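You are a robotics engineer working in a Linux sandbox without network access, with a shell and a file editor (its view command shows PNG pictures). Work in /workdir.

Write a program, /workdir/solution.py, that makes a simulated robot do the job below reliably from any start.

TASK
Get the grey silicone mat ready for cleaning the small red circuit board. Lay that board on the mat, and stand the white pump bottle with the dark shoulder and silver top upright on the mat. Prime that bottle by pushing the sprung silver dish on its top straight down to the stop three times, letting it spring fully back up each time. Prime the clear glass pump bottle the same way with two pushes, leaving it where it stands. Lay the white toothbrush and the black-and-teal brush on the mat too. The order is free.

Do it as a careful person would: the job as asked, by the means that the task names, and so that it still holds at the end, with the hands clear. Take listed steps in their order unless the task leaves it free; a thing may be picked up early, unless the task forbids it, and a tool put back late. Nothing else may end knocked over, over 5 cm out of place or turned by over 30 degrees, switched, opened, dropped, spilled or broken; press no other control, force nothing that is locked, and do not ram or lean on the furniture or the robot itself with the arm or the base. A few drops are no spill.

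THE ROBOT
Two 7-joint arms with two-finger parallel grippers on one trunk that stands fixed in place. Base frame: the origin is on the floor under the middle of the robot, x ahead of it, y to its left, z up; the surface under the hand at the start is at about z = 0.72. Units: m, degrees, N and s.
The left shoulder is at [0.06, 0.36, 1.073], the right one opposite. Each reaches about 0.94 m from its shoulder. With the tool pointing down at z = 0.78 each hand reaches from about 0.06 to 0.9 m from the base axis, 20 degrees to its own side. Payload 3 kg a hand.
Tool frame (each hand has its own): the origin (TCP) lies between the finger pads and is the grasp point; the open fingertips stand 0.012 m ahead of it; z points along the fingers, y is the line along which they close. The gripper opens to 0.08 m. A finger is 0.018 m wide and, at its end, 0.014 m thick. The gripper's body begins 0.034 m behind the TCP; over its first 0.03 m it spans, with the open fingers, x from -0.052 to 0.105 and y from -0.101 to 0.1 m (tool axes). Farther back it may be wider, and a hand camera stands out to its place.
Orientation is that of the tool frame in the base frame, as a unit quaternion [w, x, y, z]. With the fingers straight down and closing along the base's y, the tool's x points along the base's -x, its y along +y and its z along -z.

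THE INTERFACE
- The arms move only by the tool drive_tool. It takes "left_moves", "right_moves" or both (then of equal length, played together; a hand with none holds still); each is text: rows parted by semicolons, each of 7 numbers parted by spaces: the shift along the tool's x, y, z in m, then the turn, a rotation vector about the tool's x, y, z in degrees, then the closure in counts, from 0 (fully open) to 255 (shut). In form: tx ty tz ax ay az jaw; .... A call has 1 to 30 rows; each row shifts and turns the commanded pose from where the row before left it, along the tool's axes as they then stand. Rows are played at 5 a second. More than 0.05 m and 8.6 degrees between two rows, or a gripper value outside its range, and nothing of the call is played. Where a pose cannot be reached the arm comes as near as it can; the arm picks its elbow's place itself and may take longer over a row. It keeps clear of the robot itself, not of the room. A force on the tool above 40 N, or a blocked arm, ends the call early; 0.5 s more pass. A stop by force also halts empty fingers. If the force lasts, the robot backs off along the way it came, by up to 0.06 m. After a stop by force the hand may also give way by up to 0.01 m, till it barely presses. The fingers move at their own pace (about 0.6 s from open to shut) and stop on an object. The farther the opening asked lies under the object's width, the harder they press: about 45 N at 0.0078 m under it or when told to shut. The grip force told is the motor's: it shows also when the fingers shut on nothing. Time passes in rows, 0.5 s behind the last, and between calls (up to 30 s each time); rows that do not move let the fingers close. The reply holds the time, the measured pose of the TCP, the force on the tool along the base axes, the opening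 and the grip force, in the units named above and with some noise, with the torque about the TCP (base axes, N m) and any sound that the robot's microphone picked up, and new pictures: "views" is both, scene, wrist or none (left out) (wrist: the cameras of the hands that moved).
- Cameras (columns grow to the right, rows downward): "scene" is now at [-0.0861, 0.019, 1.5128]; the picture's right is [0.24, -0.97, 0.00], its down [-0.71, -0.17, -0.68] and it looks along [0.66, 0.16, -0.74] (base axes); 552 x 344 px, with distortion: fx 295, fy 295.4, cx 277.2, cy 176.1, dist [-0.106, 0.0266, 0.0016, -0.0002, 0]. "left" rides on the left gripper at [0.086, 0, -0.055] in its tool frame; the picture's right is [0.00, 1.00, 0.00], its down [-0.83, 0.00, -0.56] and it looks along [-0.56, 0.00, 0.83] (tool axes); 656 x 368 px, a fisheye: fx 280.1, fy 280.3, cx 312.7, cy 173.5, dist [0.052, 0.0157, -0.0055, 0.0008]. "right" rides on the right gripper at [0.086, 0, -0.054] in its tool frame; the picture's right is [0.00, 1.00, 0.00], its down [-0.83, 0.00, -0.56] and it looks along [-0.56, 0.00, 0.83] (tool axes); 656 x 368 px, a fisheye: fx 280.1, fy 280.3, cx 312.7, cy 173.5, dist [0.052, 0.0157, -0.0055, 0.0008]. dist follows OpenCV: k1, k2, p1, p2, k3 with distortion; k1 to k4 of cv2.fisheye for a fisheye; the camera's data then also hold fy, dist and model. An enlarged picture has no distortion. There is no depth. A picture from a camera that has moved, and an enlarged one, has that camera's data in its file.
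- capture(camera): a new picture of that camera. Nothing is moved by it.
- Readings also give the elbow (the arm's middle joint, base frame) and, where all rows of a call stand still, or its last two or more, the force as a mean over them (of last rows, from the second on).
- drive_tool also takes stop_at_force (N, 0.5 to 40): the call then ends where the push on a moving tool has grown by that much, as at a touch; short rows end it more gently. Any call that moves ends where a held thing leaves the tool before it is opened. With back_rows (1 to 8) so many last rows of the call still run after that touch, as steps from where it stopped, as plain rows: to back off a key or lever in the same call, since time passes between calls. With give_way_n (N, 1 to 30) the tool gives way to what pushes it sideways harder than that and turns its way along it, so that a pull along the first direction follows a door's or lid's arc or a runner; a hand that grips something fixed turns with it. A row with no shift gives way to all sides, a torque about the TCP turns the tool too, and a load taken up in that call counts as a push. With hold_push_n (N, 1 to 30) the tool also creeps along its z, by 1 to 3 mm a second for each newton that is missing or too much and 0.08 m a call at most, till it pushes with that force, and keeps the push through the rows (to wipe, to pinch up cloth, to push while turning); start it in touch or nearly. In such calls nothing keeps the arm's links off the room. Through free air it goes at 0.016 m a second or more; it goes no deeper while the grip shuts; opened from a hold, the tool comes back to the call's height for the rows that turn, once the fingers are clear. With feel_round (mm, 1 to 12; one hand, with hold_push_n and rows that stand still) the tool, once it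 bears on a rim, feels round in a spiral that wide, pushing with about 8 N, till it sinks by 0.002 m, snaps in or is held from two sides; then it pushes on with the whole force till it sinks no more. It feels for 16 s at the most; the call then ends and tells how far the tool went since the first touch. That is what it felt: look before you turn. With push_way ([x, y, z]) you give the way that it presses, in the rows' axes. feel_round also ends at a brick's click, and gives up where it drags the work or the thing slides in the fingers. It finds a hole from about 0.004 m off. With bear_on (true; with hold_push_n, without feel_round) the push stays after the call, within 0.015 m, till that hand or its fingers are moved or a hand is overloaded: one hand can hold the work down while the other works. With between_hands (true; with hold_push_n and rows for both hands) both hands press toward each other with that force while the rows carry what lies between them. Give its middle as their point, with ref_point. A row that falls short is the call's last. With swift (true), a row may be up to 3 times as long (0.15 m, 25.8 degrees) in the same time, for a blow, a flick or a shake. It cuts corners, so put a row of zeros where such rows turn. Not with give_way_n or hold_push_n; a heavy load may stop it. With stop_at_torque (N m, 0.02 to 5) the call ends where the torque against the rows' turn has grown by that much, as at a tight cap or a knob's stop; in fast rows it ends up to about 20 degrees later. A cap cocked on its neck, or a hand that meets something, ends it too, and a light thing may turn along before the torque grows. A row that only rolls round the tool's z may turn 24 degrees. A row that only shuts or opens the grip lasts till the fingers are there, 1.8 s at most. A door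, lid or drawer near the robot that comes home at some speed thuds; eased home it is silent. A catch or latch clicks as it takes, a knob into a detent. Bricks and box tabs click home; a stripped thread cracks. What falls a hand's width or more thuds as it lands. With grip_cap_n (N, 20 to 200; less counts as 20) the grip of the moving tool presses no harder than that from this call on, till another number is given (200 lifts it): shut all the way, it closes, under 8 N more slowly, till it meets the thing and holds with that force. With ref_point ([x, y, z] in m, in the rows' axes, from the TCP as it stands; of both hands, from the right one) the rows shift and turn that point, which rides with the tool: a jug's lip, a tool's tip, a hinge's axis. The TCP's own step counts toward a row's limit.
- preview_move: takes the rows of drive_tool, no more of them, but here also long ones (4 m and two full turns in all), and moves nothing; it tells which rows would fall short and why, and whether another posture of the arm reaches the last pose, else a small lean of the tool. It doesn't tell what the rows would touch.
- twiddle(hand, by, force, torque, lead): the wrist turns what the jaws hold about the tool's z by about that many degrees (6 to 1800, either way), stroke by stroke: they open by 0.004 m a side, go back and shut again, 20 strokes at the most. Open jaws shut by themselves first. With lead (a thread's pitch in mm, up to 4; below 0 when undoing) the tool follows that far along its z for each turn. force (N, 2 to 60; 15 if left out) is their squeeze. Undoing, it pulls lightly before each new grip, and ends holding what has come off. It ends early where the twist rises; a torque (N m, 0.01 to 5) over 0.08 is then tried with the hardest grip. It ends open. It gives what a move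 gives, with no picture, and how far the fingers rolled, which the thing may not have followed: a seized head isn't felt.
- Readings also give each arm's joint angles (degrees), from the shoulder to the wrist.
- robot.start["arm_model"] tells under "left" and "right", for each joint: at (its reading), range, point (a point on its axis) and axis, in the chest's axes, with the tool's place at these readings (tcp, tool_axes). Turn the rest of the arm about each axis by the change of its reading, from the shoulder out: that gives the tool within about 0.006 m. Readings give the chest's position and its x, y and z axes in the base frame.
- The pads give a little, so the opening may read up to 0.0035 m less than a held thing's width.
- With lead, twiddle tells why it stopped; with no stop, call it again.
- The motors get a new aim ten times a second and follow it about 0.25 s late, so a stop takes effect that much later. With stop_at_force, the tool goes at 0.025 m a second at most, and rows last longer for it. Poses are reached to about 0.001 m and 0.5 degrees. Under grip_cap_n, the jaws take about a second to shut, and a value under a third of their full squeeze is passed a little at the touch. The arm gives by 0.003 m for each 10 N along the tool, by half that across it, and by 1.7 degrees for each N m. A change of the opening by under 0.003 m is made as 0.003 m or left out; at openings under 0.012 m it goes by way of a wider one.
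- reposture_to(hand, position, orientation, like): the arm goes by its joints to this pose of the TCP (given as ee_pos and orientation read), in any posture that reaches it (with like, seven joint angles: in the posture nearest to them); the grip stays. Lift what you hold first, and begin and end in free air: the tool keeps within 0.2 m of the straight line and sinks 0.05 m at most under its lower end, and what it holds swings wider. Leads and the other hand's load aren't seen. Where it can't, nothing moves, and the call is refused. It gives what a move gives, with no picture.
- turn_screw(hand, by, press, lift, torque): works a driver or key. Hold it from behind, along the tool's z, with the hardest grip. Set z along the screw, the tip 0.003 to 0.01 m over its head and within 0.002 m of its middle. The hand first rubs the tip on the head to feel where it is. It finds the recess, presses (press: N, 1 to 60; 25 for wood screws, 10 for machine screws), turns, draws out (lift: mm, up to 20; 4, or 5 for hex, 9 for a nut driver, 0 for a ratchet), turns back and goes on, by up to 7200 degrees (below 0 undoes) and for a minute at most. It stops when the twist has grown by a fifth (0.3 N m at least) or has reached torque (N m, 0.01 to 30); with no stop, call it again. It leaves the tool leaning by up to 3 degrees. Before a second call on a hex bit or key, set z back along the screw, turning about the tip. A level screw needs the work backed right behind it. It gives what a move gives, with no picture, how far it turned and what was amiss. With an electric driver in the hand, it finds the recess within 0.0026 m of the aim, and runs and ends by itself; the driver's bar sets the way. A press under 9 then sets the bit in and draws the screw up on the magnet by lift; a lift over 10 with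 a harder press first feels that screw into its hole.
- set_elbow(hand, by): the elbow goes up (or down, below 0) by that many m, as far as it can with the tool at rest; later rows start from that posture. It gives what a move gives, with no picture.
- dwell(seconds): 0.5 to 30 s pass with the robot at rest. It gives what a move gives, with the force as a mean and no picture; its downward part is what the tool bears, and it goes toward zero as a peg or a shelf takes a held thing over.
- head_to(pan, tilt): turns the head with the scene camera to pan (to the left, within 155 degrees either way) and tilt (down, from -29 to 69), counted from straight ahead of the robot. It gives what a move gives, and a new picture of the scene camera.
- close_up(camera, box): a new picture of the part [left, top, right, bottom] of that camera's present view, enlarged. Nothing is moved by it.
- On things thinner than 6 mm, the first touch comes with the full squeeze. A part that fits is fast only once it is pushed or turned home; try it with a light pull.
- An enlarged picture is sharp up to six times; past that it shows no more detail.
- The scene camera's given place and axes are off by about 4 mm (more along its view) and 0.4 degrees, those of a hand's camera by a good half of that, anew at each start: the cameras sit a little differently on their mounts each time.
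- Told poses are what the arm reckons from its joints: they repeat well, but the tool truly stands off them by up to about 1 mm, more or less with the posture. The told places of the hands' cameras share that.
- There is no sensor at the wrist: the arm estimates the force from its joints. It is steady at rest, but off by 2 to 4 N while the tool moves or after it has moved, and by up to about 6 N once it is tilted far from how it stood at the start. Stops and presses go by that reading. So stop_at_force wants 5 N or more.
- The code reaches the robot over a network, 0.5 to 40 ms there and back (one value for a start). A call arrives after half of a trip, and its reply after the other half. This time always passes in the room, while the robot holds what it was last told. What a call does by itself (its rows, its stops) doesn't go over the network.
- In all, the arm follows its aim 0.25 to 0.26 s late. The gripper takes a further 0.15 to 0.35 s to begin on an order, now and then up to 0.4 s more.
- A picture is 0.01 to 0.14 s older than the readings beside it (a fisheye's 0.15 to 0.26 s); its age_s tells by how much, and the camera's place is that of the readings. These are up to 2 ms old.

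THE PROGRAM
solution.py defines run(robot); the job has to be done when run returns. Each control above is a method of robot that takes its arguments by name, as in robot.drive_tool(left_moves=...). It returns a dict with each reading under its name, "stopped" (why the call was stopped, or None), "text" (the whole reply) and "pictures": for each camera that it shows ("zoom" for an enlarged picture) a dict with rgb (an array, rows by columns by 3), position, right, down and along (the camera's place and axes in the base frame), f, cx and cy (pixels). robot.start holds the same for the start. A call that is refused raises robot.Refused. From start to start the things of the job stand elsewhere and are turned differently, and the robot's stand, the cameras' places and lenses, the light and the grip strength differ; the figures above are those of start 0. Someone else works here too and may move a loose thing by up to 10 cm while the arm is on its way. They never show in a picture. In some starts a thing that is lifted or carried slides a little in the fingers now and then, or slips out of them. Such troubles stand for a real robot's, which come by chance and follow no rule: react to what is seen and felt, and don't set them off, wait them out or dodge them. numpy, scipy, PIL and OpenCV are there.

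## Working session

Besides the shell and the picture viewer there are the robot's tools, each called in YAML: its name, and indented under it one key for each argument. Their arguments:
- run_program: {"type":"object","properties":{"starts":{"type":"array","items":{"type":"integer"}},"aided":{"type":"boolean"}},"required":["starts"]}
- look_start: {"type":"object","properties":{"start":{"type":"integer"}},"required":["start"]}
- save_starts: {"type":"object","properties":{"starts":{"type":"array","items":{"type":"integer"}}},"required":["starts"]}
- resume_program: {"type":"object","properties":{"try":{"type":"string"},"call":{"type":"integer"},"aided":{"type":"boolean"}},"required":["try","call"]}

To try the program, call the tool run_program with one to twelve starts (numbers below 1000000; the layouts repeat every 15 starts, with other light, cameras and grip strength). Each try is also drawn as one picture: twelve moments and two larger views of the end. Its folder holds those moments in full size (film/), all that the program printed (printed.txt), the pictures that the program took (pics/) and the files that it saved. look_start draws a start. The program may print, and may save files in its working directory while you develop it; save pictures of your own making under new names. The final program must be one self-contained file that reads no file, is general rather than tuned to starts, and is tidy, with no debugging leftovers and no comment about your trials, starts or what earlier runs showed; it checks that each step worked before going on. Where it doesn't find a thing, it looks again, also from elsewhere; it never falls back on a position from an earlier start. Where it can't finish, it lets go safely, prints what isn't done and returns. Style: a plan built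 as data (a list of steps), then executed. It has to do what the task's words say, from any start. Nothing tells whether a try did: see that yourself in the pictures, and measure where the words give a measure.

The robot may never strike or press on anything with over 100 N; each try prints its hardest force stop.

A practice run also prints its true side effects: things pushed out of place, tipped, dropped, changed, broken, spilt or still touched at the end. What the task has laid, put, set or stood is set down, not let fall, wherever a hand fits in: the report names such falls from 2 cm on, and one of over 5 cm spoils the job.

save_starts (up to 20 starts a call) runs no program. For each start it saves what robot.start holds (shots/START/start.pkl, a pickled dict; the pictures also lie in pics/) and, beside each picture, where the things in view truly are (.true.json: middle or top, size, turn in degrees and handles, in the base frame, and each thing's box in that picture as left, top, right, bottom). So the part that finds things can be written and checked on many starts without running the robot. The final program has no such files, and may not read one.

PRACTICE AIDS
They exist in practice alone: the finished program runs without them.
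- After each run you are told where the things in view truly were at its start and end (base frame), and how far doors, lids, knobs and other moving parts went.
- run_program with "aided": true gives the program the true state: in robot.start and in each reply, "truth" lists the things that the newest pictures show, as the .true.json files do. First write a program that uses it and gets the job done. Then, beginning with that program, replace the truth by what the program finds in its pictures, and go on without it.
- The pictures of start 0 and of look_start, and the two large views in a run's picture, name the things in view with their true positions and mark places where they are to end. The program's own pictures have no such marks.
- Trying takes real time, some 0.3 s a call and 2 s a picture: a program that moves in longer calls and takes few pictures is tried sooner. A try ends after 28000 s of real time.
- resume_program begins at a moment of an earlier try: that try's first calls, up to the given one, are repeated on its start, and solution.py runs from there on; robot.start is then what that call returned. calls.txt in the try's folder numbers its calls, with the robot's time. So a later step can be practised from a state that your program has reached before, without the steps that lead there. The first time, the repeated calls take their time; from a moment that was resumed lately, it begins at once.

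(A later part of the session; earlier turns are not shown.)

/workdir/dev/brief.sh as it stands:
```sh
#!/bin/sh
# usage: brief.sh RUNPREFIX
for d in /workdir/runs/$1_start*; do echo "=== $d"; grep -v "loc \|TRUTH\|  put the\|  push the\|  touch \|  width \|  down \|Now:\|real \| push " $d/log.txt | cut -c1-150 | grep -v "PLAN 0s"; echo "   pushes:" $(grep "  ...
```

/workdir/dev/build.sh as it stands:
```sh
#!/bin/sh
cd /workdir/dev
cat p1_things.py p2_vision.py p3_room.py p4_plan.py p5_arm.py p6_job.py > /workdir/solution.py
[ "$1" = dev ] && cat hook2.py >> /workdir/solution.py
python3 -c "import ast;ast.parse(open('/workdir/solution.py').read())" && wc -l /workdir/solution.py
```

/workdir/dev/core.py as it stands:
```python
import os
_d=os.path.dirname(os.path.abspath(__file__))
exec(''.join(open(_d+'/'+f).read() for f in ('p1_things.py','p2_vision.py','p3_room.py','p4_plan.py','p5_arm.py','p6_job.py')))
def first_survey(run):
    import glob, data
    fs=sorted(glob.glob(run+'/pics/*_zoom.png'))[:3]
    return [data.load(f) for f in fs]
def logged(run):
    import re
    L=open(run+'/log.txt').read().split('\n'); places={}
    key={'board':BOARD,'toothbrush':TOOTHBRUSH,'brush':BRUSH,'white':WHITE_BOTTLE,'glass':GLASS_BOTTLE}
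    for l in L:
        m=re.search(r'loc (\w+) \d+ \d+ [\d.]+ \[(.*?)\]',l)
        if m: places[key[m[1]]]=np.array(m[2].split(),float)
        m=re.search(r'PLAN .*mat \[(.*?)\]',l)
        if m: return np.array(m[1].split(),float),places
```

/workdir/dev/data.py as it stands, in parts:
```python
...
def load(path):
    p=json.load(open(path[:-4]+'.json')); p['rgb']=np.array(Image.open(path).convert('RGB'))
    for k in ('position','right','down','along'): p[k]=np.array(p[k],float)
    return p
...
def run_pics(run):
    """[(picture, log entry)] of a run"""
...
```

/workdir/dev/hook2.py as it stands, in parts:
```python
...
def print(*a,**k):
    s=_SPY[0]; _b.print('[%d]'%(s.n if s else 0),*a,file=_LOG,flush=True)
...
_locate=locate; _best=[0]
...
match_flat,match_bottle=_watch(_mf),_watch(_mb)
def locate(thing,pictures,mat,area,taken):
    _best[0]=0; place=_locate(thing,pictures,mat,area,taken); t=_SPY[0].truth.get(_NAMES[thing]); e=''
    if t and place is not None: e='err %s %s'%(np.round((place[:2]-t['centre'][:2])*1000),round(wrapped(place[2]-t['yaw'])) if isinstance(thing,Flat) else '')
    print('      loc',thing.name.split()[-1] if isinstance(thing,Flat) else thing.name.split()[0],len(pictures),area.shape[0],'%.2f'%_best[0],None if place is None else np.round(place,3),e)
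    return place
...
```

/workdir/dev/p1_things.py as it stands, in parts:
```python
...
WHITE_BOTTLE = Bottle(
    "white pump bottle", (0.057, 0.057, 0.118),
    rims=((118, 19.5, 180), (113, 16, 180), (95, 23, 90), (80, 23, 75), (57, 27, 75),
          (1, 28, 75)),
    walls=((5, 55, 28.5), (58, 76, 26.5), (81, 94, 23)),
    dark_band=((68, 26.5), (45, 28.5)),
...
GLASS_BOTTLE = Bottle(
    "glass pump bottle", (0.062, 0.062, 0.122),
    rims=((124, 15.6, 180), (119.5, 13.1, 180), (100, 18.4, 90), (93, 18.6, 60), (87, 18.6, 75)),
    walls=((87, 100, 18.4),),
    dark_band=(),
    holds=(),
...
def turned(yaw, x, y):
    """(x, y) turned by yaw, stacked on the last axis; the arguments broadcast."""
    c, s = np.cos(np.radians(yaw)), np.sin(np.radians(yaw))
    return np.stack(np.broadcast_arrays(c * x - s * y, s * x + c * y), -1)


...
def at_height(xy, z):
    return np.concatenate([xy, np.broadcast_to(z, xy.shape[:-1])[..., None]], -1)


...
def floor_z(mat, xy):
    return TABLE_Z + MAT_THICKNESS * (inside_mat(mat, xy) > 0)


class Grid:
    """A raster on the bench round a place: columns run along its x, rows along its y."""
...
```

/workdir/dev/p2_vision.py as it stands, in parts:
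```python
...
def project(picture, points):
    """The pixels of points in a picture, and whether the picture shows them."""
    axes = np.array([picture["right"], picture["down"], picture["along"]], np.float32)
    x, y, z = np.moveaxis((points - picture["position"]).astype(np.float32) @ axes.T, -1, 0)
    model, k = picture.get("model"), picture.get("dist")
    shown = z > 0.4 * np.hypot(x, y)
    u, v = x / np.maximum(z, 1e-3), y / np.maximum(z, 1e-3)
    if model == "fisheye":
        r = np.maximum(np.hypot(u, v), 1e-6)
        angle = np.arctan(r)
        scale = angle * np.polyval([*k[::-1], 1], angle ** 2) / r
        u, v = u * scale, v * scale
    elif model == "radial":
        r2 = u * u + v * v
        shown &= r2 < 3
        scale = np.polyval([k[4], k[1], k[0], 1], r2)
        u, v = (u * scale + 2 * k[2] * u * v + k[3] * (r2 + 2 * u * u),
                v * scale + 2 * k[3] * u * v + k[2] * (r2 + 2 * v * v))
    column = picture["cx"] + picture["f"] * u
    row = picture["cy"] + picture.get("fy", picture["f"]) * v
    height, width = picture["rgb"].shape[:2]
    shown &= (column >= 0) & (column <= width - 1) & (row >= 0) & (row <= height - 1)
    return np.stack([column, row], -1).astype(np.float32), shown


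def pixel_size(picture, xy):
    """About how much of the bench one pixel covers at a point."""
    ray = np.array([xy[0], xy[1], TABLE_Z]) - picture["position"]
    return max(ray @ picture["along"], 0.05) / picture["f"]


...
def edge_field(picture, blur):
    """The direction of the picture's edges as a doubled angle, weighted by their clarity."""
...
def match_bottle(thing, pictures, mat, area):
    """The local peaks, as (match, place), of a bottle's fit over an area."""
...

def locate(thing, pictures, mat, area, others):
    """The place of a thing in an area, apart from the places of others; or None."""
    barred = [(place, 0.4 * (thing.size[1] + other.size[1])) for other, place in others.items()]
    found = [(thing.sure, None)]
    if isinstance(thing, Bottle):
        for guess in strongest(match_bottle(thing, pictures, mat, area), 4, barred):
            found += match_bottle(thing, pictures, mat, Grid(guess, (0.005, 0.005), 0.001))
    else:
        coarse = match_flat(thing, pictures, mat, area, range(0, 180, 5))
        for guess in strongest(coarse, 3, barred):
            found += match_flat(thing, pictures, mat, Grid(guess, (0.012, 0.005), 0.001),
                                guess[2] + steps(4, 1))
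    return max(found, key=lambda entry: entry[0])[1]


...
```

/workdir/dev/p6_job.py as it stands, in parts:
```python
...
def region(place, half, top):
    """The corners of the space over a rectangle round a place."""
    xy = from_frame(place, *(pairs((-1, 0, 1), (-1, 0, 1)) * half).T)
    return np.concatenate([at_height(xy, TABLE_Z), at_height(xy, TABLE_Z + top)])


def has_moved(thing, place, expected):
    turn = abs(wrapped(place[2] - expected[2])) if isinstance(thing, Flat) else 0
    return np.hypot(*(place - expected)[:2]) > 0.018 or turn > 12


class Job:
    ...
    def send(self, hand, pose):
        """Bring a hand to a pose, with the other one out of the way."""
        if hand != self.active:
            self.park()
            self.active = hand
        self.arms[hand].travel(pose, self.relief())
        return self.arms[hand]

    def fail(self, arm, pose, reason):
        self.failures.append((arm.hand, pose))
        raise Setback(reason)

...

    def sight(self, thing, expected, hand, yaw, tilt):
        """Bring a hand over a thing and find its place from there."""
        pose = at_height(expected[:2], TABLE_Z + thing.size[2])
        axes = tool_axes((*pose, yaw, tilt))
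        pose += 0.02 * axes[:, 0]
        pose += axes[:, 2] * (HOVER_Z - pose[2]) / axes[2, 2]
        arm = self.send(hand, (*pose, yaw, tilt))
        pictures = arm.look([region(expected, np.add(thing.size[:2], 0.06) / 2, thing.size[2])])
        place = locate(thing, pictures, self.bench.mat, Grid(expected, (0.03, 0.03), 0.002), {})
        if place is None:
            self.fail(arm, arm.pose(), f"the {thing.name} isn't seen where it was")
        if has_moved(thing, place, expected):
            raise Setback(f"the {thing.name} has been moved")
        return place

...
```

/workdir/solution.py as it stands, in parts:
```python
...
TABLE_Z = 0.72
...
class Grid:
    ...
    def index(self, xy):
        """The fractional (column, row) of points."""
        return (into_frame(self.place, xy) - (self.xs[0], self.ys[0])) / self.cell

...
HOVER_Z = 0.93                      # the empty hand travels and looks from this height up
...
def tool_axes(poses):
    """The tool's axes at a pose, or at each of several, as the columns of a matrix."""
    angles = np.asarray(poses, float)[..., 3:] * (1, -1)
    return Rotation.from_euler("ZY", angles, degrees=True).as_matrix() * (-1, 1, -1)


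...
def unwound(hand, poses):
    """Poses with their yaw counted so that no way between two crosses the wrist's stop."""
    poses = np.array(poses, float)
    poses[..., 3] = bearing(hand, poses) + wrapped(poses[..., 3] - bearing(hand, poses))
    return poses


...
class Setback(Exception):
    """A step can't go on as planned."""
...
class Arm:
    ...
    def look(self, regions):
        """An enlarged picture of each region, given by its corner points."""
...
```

View /tmp/v.png

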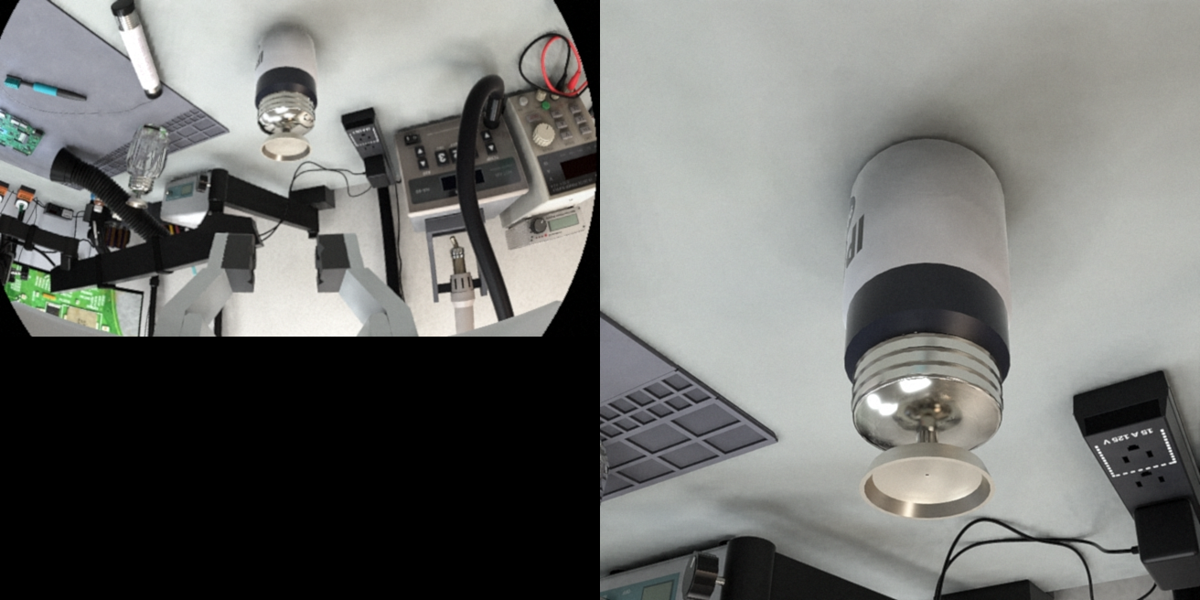

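```bash
cd /workdir/dev; cat > t_collect.py <<'E'
from core import *
import glob, re, data, pickle
key={'white':WHITE_BOTTLE,'glass':GLASS_BOTTLE}; nm={'white':'pump bottle dish','glass':'glass dispenser dish'}
out=[]
for run in sorted(glob.glob('../runs/0[01][8901]_start*')):
    if run[8:11] not in ('008','009','010','011'): continue
    rp={e['n']:(f,e) for f,e in data.run_pics(run) if e['cam']=='zoom'}
    mat,_=logged(run); seen={}
    for l in open(run+'/log.txt'):
        m=re.match(r'\[(\d+)\]\s+loc (white|glass) 1 31 ([\d.]+)',l)
        if m and int(m[1]) in rp:
            f,e=rp[int(m[1])]; c=np.array(e['things'][nm[m[2]]]['centre'][:2])
            k=(m[2],tuple(np.round(c,2)))
            if seen.get(k,0)>=1: continue
            seen[k]=seen.get(k,0)+1
            out.append((m[2],f,mat,c,float(m[3])))
pickle.dump(out,open('/tmp/close.pkl','wb')); print(len(out),sum(o[0]=='glass' for o in out))
print(sorted((o[4],o[1][8:]) for o in out if o[0]=='glass')[:5])
E
python3 t_collect.py
cat > t_rims.py <<'E'
from core import *
import pickle, data, sys
S=[o for o in pickle.load(open('/tmp/close.pkl','rb')) if o[0]==sys.argv[1]]
thing={'white':WHITE_BOTTLE,'glass':GLASS_BOTTLE}[sys.argv[1]]
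H=np.arange(0,130,1.0); R=np.arange(8,34,0.5); acc=np.zeros((2,len(H),len(R))); n=0
for _,f,mat,c,sc in S:
    p=data.load(f); m=match_bottle(thing,[p],mat,Grid((*c,0),(0.008,0.008),0.001)); spot=max(m,key=lambda e:e[0])[1][:2]
    field,_=edge_field(p,0.0006/pixel_size(p,spot)); t=p['position'][:2]-spot; fa=np.degrees(np.arctan2(t[1],t[0]))
    for k,A in enumerate((np.arange(-67.5,70,15),np.arange(112.5,250,15))):
        h,r,a=np.meshgrid(H,R,A,indexing='ij')
        def px(a): return project(p,at_height(spot+turned(fa+a,r/1000,0),floor_z(mat,spot)+h/1000))[0].reshape(len(H),-1,2)
        here=px(a); tx,ty=np.moveaxis(px(a+2)-here,-1,0); e=cv2.remap(field,here,None,cv2.INTER_LINEAR)
        acc[k]+=((e[...,0]*(ty*ty-tx*tx)-e[...,1]*2*tx*ty)/(tx*tx+ty*ty+1e-12)).reshape(len(H),len(R),-1).mean(-1)
    n+=1
acc/=n
for k in (0,1):
    a=acc[k].astype(np.float32); pk=(a>=cv2.dilate(a,np.ones((3,5))))&(a>0.5)
    print('near' if k==0 else 'far',[(H[i],R[j],round(float(a[i,j]),2)) for i,j in zip(*np.nonzero(pk))][::-1])
print('model',[(h,r,round(float(acc[0][int(round(h)),int(round((r-8)*2))]),2),round(float(acc[1][int(round(h)),int(round((r-8)*2))]),2)) for h,r,_ in thing.rims])
E
python3 t_rims.py white | sed 's/np.float64//g'; python3 t_rims.py glass | sed 's/np.float64//g'
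```

```text
101 37
[(0.47, '010_start30/pics/015_zoom.png'), (0.48, '009_start41/pics/014_zoom.png'), (0.51, '010_start43/pics/015_zoom.png'), (0.54, '010_start30/pics/027_zoom.png'), (0.55, '009_start25/pics/015_zoom.png')]
near [((117.0), (18.5), 0.78), ((95.0), (23.0), 0.77), ((80.0), (24.0), 0.92), ((74.0), (27.0), 0.73), ((55.0), (26.5), 0.89), ((1.0), (28.5), 0.76)]
far [((120.0), (18.5), 0.81), ((115.0), (16.5), 0.75)]
model [(118, 19.5, 0.75, 0.77), (113, 16, 0.71, 0.21), (95, 23, 0.77, -0.02), (80, 23, 0.79, -0.09), (57, 27, 0.87, -0.1), (1, 28, 0.71, -0.08)]
near [((123.0), (14.5), 0.84), ((98.0), (17.5), 0.73), ((92.0), (17.5), 0.56), ((87.0), (18.0), 0.59)]
far [((124.0), (15.0), 0.8), ((120.0), (12.5), 0.78)]
model [(124, 15.6, 0.82, 0.75), (119.5, 13.1, 0.64, 0.67), (100, 18.4, 0.67, 0.28), (93, 18.6, 0.54, 0.31), (87, 18.6, 0.54, 0.19)]
```

```bash
cd /workdir/dev; tail -17 ../solution.py > force_hook.py; head -1 force_hook.py; python3 - <<'E'
p='p2_vision.py'; s=open(p).read()
s=s.replace('''def locate(thing, pictures, mat, area, others):
    """The place of a thing in an area, apart from the places of others; or None."""''','''def locate(thing, pictures, mat, area, others, strictness=1.0):
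    """The place of a thing in an area, apart from the places of others; or None."""''')
s=s.replace("found = [(thing.sure, None)]","found = [(strictness * thing.sure, None)]")
open(p,'w').write(s)
p='p6_job.py'; s=open(p).read()
a=s.index("    def sight("); b=s.index("        if has_moved(thing, place, expected):\n            raise Setback(f\"the {thing.name} has been")
s=s[:a]+'''    def sight(self, thing, expected, hand, yaw, tilt):
        """Bring a hand over a thing that the survey found and find its place from there."""
        top = np.array([*expected[:2], TABLE_Z + thing.size[2], yaw, tilt])
        axes = tool_axes(top)
        position = top[:3] + 0.02 * axes[:, 0]
        position += axes[:, 2] * (HOVER_Z - position[2]) / axes[2, 2]
        arm = self.send(hand, (*position, yaw, tilt))
        pictures = arm.look([region(expected, np.add(thing.size[:2], 0.06) / 2, thing.size[2])])
        area = Grid(expected, (0.03, 0.03), 0.002)
        place = locate(thing, pictures, self.bench.mat, area, {}, strictness=0.75)
        if place is None:
            self.fail(arm, unwound(hand, top), f"the {thing.name} isn't seen where it was")
'''+s[b:]
open(p,'w').write(s)
p='hook2.py'; s=open(p).read()
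s=s.replace("def locate(thing,pictures,mat,area,taken):","def locate(thing,pictures,mat,area,taken,strictness=1):").replace("_locate(thing,pictures,mat,area,taken)","_locate(thing,pictures,mat,area,taken,strictness)")
open(p,'w').write(s)
E
grep -n "_grips" force_hook.py ../solution.py; sed -n '/^def _grips/,$p' ../solution.py > force_hook.py; ./build.sh dev; cat force_hook.py >> ../solution.py
```

```text
def run(robot):
force_hook.py:3:def _grips(self, thing, place, relief, awkward):
force_hook.py:17:Planner.grips=_grips
../solution.py:1262:def _grips(self, thing, place, relief, awkward):
../solution.py:1276:Planner.grips=_grips
1262 /workdir/solution.py
```

run_program:
  starts: [47,50]
  aided: true

```text
start 47: the program ran to its end; ended at 376 s after 160 calls; force stops 0; side effects: none; picture: runs/012_start47/film.png
truly, at the start (base frame, m): charger board middle [0.471, -0.075, 0.728], turned 166.0 degrees; silicone work mat middle [0.601, -0.476, 0.722], turned -90.0 degrees; alcohol pump bottle middle [0.709, 0.028, 0.766], turned 16.0 degrees; pump bottle dish middle [0.709, 0.028, 0.835], slid to -0.0 (shut 0.0, open 0.006); glass dispenser dish middle [0.735, -0.235, 0.841], slid to -0.0 (shut 0.0, open 0.006); cleaning toothbrush middle [0.434, 0.219, 0.727], turned 107.0 degrees; detail brush middle [0.556, 0.067, 0.727], turned -143.0 degrees; video cable middle [0.562, -0.582, 1.161]; focus knob middle [0.588, -0.561, 0.993], turned to -0.3 degrees (shut -180.0, open 180.0); microscope head arm middle [0.623, -0.536, 0.951], turned to -0.0 degrees (shut -35.0, open 35.0); microscope boom link middle [0.726, -0.487, 0.95], turned to -0.0 degrees (shut -18.0, open 4.0); head lock knob middle [0.65, -0.567, 0.994], turned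 to 0.0 degrees (shut 0.0, open 180.0); video microscope middle [0.471, -0.584, 1.011], slid to -0.0 (shut -0.02, open 0.02); microscope boom middle [0.811, -0.322, 0.92], turned to 0.0 degrees (shut -4.0, open 18.0); camera power lead middle [0.51, -0.627, 1.089]; ring light lead middle [0.541, -0.544, 0.902]
truly, at the end (base frame, m): charger board middle [0.58, -0.172, 0.731], turned 179.0 degrees; silicone work mat middle [0.601, -0.476, 0.722], turned -90.0 degrees; alcohol pump bottle middle [0.489, -0.248, 0.77], turned 16.0 degrees; pump bottle dish middle [0.489, -0.248, 0.838], slid to -0.0 (shut 0.0, open 0.006); glass dispenser dish middle [0.735, -0.235, 0.841], slid to -0.0 (shut 0.0, open 0.006); cleaning toothbrush middle [0.43, -0.254, 0.73], turned 90.0 degrees; detail brush middle [0.564, -0.277, 0.73], turned -150.0 degrees; video cable middle [0.562, -0.582, 1.161]; camera power lead middle [0.51, -0.627, 1.089]; video microscope middle [0.471, -0.584, 1.011], slid to -0.0 (shut -0.02, open 0.02); focus knob middle [0.588, -0.561, 0.993], turned to -0.3 degrees (shut -180.0, open 180.0); zoom ring middle [0.463, -0.579, 0.943], turned to 0.0 degrees (shut 0.0, open 120.0)
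truly, parts that move: pump bottle dish slides from 0 (shut) to 6 (open) mm: -0 at the start, -0 to 6 on the way, -0 at the end; glass dispenser dish slides from 0 (shut) to 6 (open) mm: -0 at the start, -0 to 6 on the way, -0 at the end; focus knob turns from -180 (shut) to 180 (open) degrees: -0.3 at the start, -0.3 to -0.3 on the way, -0.3 at the end; microscope head arm turns from -35 (shut) to 35 (open) degrees: -0 at the start, -0 to -0 on the way, -0 at the end; microscope boom link turns from -18 (shut) to 4 (open) degrees: -0 at the start, -0 to -0 on the way, -0 at the end; head lock knob turns from 0 (shut) to 180 (open) degrees: 0 at the start, 0 to 0 on the way, 0 at the end; video microscope slides from -20 (shut) to 20 (open) mm: -0 at the start, -0 to -0 on the way, -0 at the end; microscope boom turns from -4 (shut) to 18 (open) degrees: 0 at the start, 0 to 0 on the way, 0 at the end

start 50: the program ran to its end; ended at 403 s after 175 calls; force stops 0; side effects: none; picture: runs/012_start50/film.png
truly, at the start (base frame, m): charger board middle [0.514, -0.08, 0.728], turned 95.0 degrees; silicone work mat middle [0.601, -0.476, 0.722], turned -90.0 degrees; alcohol pump bottle middle [0.696, 0.111, 0.766], turned -81.0 degrees; pump bottle dish middle [0.696, 0.111, 0.835], slid to -0.0 (shut 0.0, open 0.006); glass dispenser dish middle [0.735, -0.235, 0.841], slid to -0.0 (shut 0.0, open 0.006); cleaning toothbrush middle [0.413, 0.254, 0.727], turned -105.0 degrees; detail brush middle [0.554, 0.263, 0.727], turned 151.0 degrees; air hose middle [0.902, 0.199, 0.986]; pump bottle pump cap middle [0.696, 0.111, 0.811], turned -81.0 degrees; microscope boom middle [0.811, -0.322, 0.92], turned to 0.0 degrees (shut -4.0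, open 18.0); microscope boom link middle [0.726, -0.487, 0.95], turned to -0.0 degrees (shut -18.0, open 4.0); microscope head arm middle [0.623, -0.536, 0.951], turned to -0.0 degrees (shut -35.0, open 35.0); focus knob middle [0.588, -0.561, 0.993], turned to -0.3 degrees (shut -180.0, open 180.0); glass dispenser pump cap middle [0.735, -0.235, 0.817], turned -110.0 degrees; video cable middle [0.562, -0.582, 1.161]; head lock knob middle [0.65, -0.567, 0.994], turned to 0.0 degrees (shut 0.0, open 180.0)
truly, at the end (base frame, m): charger board middle [0.536, -0.293, 0.731], turned 29.0 degrees; silicone work mat middle [0.601, -0.476, 0.722], turned -90.0 degrees; alcohol pump bottle middle [0.624, -0.185, 0.77], turned -82.0 degrees; pump bottle dish middle [0.624, -0.185, 0.838], slid to -0.0 (shut 0.0, open 0.006); glass dispenser dish middle [0.735, -0.234, 0.841], slid to -0.0 (shut 0.0, open 0.006); cleaning toothbrush middle [0.453, -0.295, 0.73], turned -106.0 degrees; detail brush middle [0.535, -0.209, 0.73], turned 150.0 degrees; video cable middle [0.562, -0.582, 1.161]; camera power lead middle [0.51, -0.627, 1.089]; video microscope middle [0.471, -0.584, 1.011], slid to -0.0 (shut -0.02, open 0.02); focus knob middle [0.588, -0.561, 0.993], turned to -0.3 degrees (shut -180.0, open 180.0)
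truly, parts that move: pump bottle dish slides from 0 (shut) to 6 (open) mm: -0 at the start, -0 to 6 on the way, -0 at the end; glass dispenser dish slides from 0 (shut) to 6 (open) mm: -0 at the start, -0 to 6 on the way, -0 at the end; microscope boom turns from -4 (shut) to 18 (open) degrees: 0 at the start, 0 to 0 on the way, 0 at the end; microscope boom link turns from -18 (shut) to 4 (open) degrees: -0 at the start, -0 to -0 on the way, -0 at the end; microscope head arm turns from -35 (shut) to 35 (open) degrees: -0 at the start, -0 to -0 on the way, -0 at the end; focus knob turns from -180 (shut) to 180 (open) degrees: -0.3 at the start, -0.3 to -0.3 on the way, -0.3 at the end; head lock knob turns from 0 (shut) to 180 (open) degrees: 0 at the start, 0 to 0 on the way, 0 at the end; video microscope slides from -20 (shut) to 20 (open) mm: -0 at the start, -0 to -0 on the way, -0 at the end
```

```bash
cd /workdir; dev/brief.sh 012; for s in 47 50; do grep "TRUTH alc\|loc white 1\|white pump.*Grip" runs/012_start$s/log.txt | cut -c1-170; done; grep -B3 -A3 "anew" runs/012_start{47,50}/log.txt | grep -v "loc .* 3 " | cut -c14-200
```

```text
=== /workdir/runs/012_start47
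[7]   PLAN 19s mat [ 0.599 -0.48  -0.25 ]
[101] Planning anew: the fingers didn't close on the red circuit board.
[107]   PLAN 1s mat [ 0.595 -0.472 -0.667]
[160] The mat is ready.
   pushes: 10.7/6.8/T 12.1/6.8/T 12.5/5.4/T 13.0/5.4/T 11.1/5.3/T
   down: -0.1 0.4 0.1 0.2
=== /workdir/runs/012_start50
[7]   PLAN 16s mat [ 0.6   -0.476 -0.333]
[101] Planning anew: the fingers didn't close on the red circuit board.
[107]   PLAN 1s mat [ 0.599 -0.474 -0.583]
[117] Planning anew: the fingers didn't close on the red circuit board.
[123]   PLAN 1s mat [ 0.6   -0.476 -0.583]
[175] The mat is ready.
   pushes: 9.4/6.6/T 11.3/6.5/T 17.2/6.2/T 14.1/6.4/T 11.6/6.2/T
   down: -0.8 -0.7 0.3 1.6
[7]       put the white pump bottle at (0.49, -0.25) with the left hand Grip(hand='left', along=0.0, turn=330, tilt=30, width=0.046, skew=0) [ 0.49  -0.249 -0.25 ]
[71]       loc white 1 31 0.40 [0.709 0.028 0.   ] err [-0.  0.] 
[78]       TRUTH alcohol pump bottle [0.709, 0.027, 0.767] 17.0 -> [0.709, 0.028, 0.782] 16.0 1
[79]       TRUTH alcohol pump bottle [0.709, 0.028, 0.782] 16.0 -> [0.532, 0.083, 0.782] 17.0 0
[80]       TRUTH alcohol pump bottle [0.532, 0.083, 0.782] 17.0 -> [0.502, -0.166, 0.802] 17.0 0
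[81]       TRUTH alcohol pump bottle [0.502, -0.166, 0.802] 17.0 -> [0.491, -0.249, 0.786] 17.0 0
[82]       TRUTH alcohol pump bottle [0.491, -0.249, 0.786] 17.0 -> [0.489, -0.248, 0.773] 16.0 0
[132]       loc white 1 31 0.56 [ 0.493 -0.25   0.   ] err [ 4. -2.] 
[141]       loc white 1 31 0.56 [ 0.491 -0.249  0.   ] err [ 2. -1.] 
[149]       loc white 1 31 0.57 [ 0.491 -0.249  0.   ] err [ 2. -1.] 
[7]       put the white pump bottle at (0.62, -0.19) with the right hand Grip(hand='right', along=0.0, turn=30, tilt=30, width=0.046, skew=0) [ 0.622 -0.187 -0.333]
[73]       loc white 1 31 0.61 [0.695 0.11  0.   ] err [-1. -1.] 
[80]       TRUTH alcohol pump bottle [0.696, 0.111, 0.766] -81.0 -> [0.696, 0.112, 0.782] -82.0 0
[81]       TRUTH alcohol pump bottle [0.696, 0.112, 0.782] -82.0 -> [0.626, -0.179, 0.802] -82.0 0
[82]       TRUTH alcohol pump bottle [0.626, -0.179, 0.802] -82.0 -> [0.623, -0.186, 0.788] -82.0 0
[83]       TRUTH alcohol pump bottle [0.623, -0.186, 0.788] -82.0 -> [0.624, -0.185, 0.773] -82.0 0
[147]       loc white 1 31 0.81 [ 0.623 -0.186  0.   ] err [-1. -1.] 
[156]       loc white 1 31 0.81 [ 0.623 -0.185  0.   ] err [-1.  0.] 
[164]       loc white 1 31 0.80 [ 0.623 -0.186  0.   ] err [-1. -1.] 
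t47/log.txt-[100]       TRUTH charger board [0.471, -0.075, 0.728] 166.0 -> [0.464, -0.077, 0.728] -178.0 0
t47/log.txt-[100]     width 0.0244 0.05
t47/log.txt-[101]       TRUTH charger board [0.464, -0.077, 0.728] -178.0 -> [0.469, -0.061, 0.728] -177.0 0
t47/log.txt:[101] Planning anew: the fingers didn't close on the red circuit board.

t50/log.txt-[100]       TRUTH charger board [0.514, -0.08, 0.728] 95.0 -> [0.511, -0.05, 0.728] 96.0 0
t50/log.txt-[100]     width 0.0081 0.07
t50/log.txt-[101]       TRUTH charger board [0.511, -0.05, 0.728] 96.0 -> [0.509, -0.035, 0.728] 95.0 0
t50/log.txt:[101] Planning anew: the fingers didn't close on the red circuit board.

t50/log.txt-[115]     touch None
t50/log.txt-[116]       TRUTH charger board [0.506, 0.018, 0.728] 79.0 -> [0.505, 0.023, 0.728] 58.0 1
t50/log.txt-[116]     width 0.0 0.05
t50/log.txt:[117] Planning anew: the fingers didn't close on the red circuit board.
```

```bash
cd /workdir; ls; ls dev; cat dev/build.sh; wc -l dev/p*.py
```

```text
dev
pics
runs
shots
solution.py
start0
base.py
brief.sh
build.sh
collect.py
core.py
data.py
force_hook.py
hand_look.py
hook.py
hook2.py
mont.py
p1_things.py
p2_vision.py
p3_room.py
p4_plan.py
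p5_arm.py
p6_job.py
t_case.py
t_clutter.py
t_collect.py
t_hover.py
t_layouts.py
t_locate.py
t_overlay.py
t_plan.py
t_rims.py
t_scores.py
t_stress.py
t_stress2.py
t_top.py
t_wire.py
test_vis.py
#!/bin/sh
cd /workdir/dev
cat p1_things.py p2_vision.py p3_room.py p4_plan.py p5_arm.py p6_job.py > /workdir/solution.py
[ "$1" = dev ] && cat hook2.py >> /workdir/solution.py
python3 -c "import ast;ast.parse(open('/workdir/solution.py').read())" && wc -l /workdir/solution.py
  215 dev/p1_things.py
  276 dev/p2_vision.py
  130 dev/p3_room.py
  214 dev/p4_plan.py
  115 dev/p5_arm.py
  251 dev/p6_job.py
 1201 total
```

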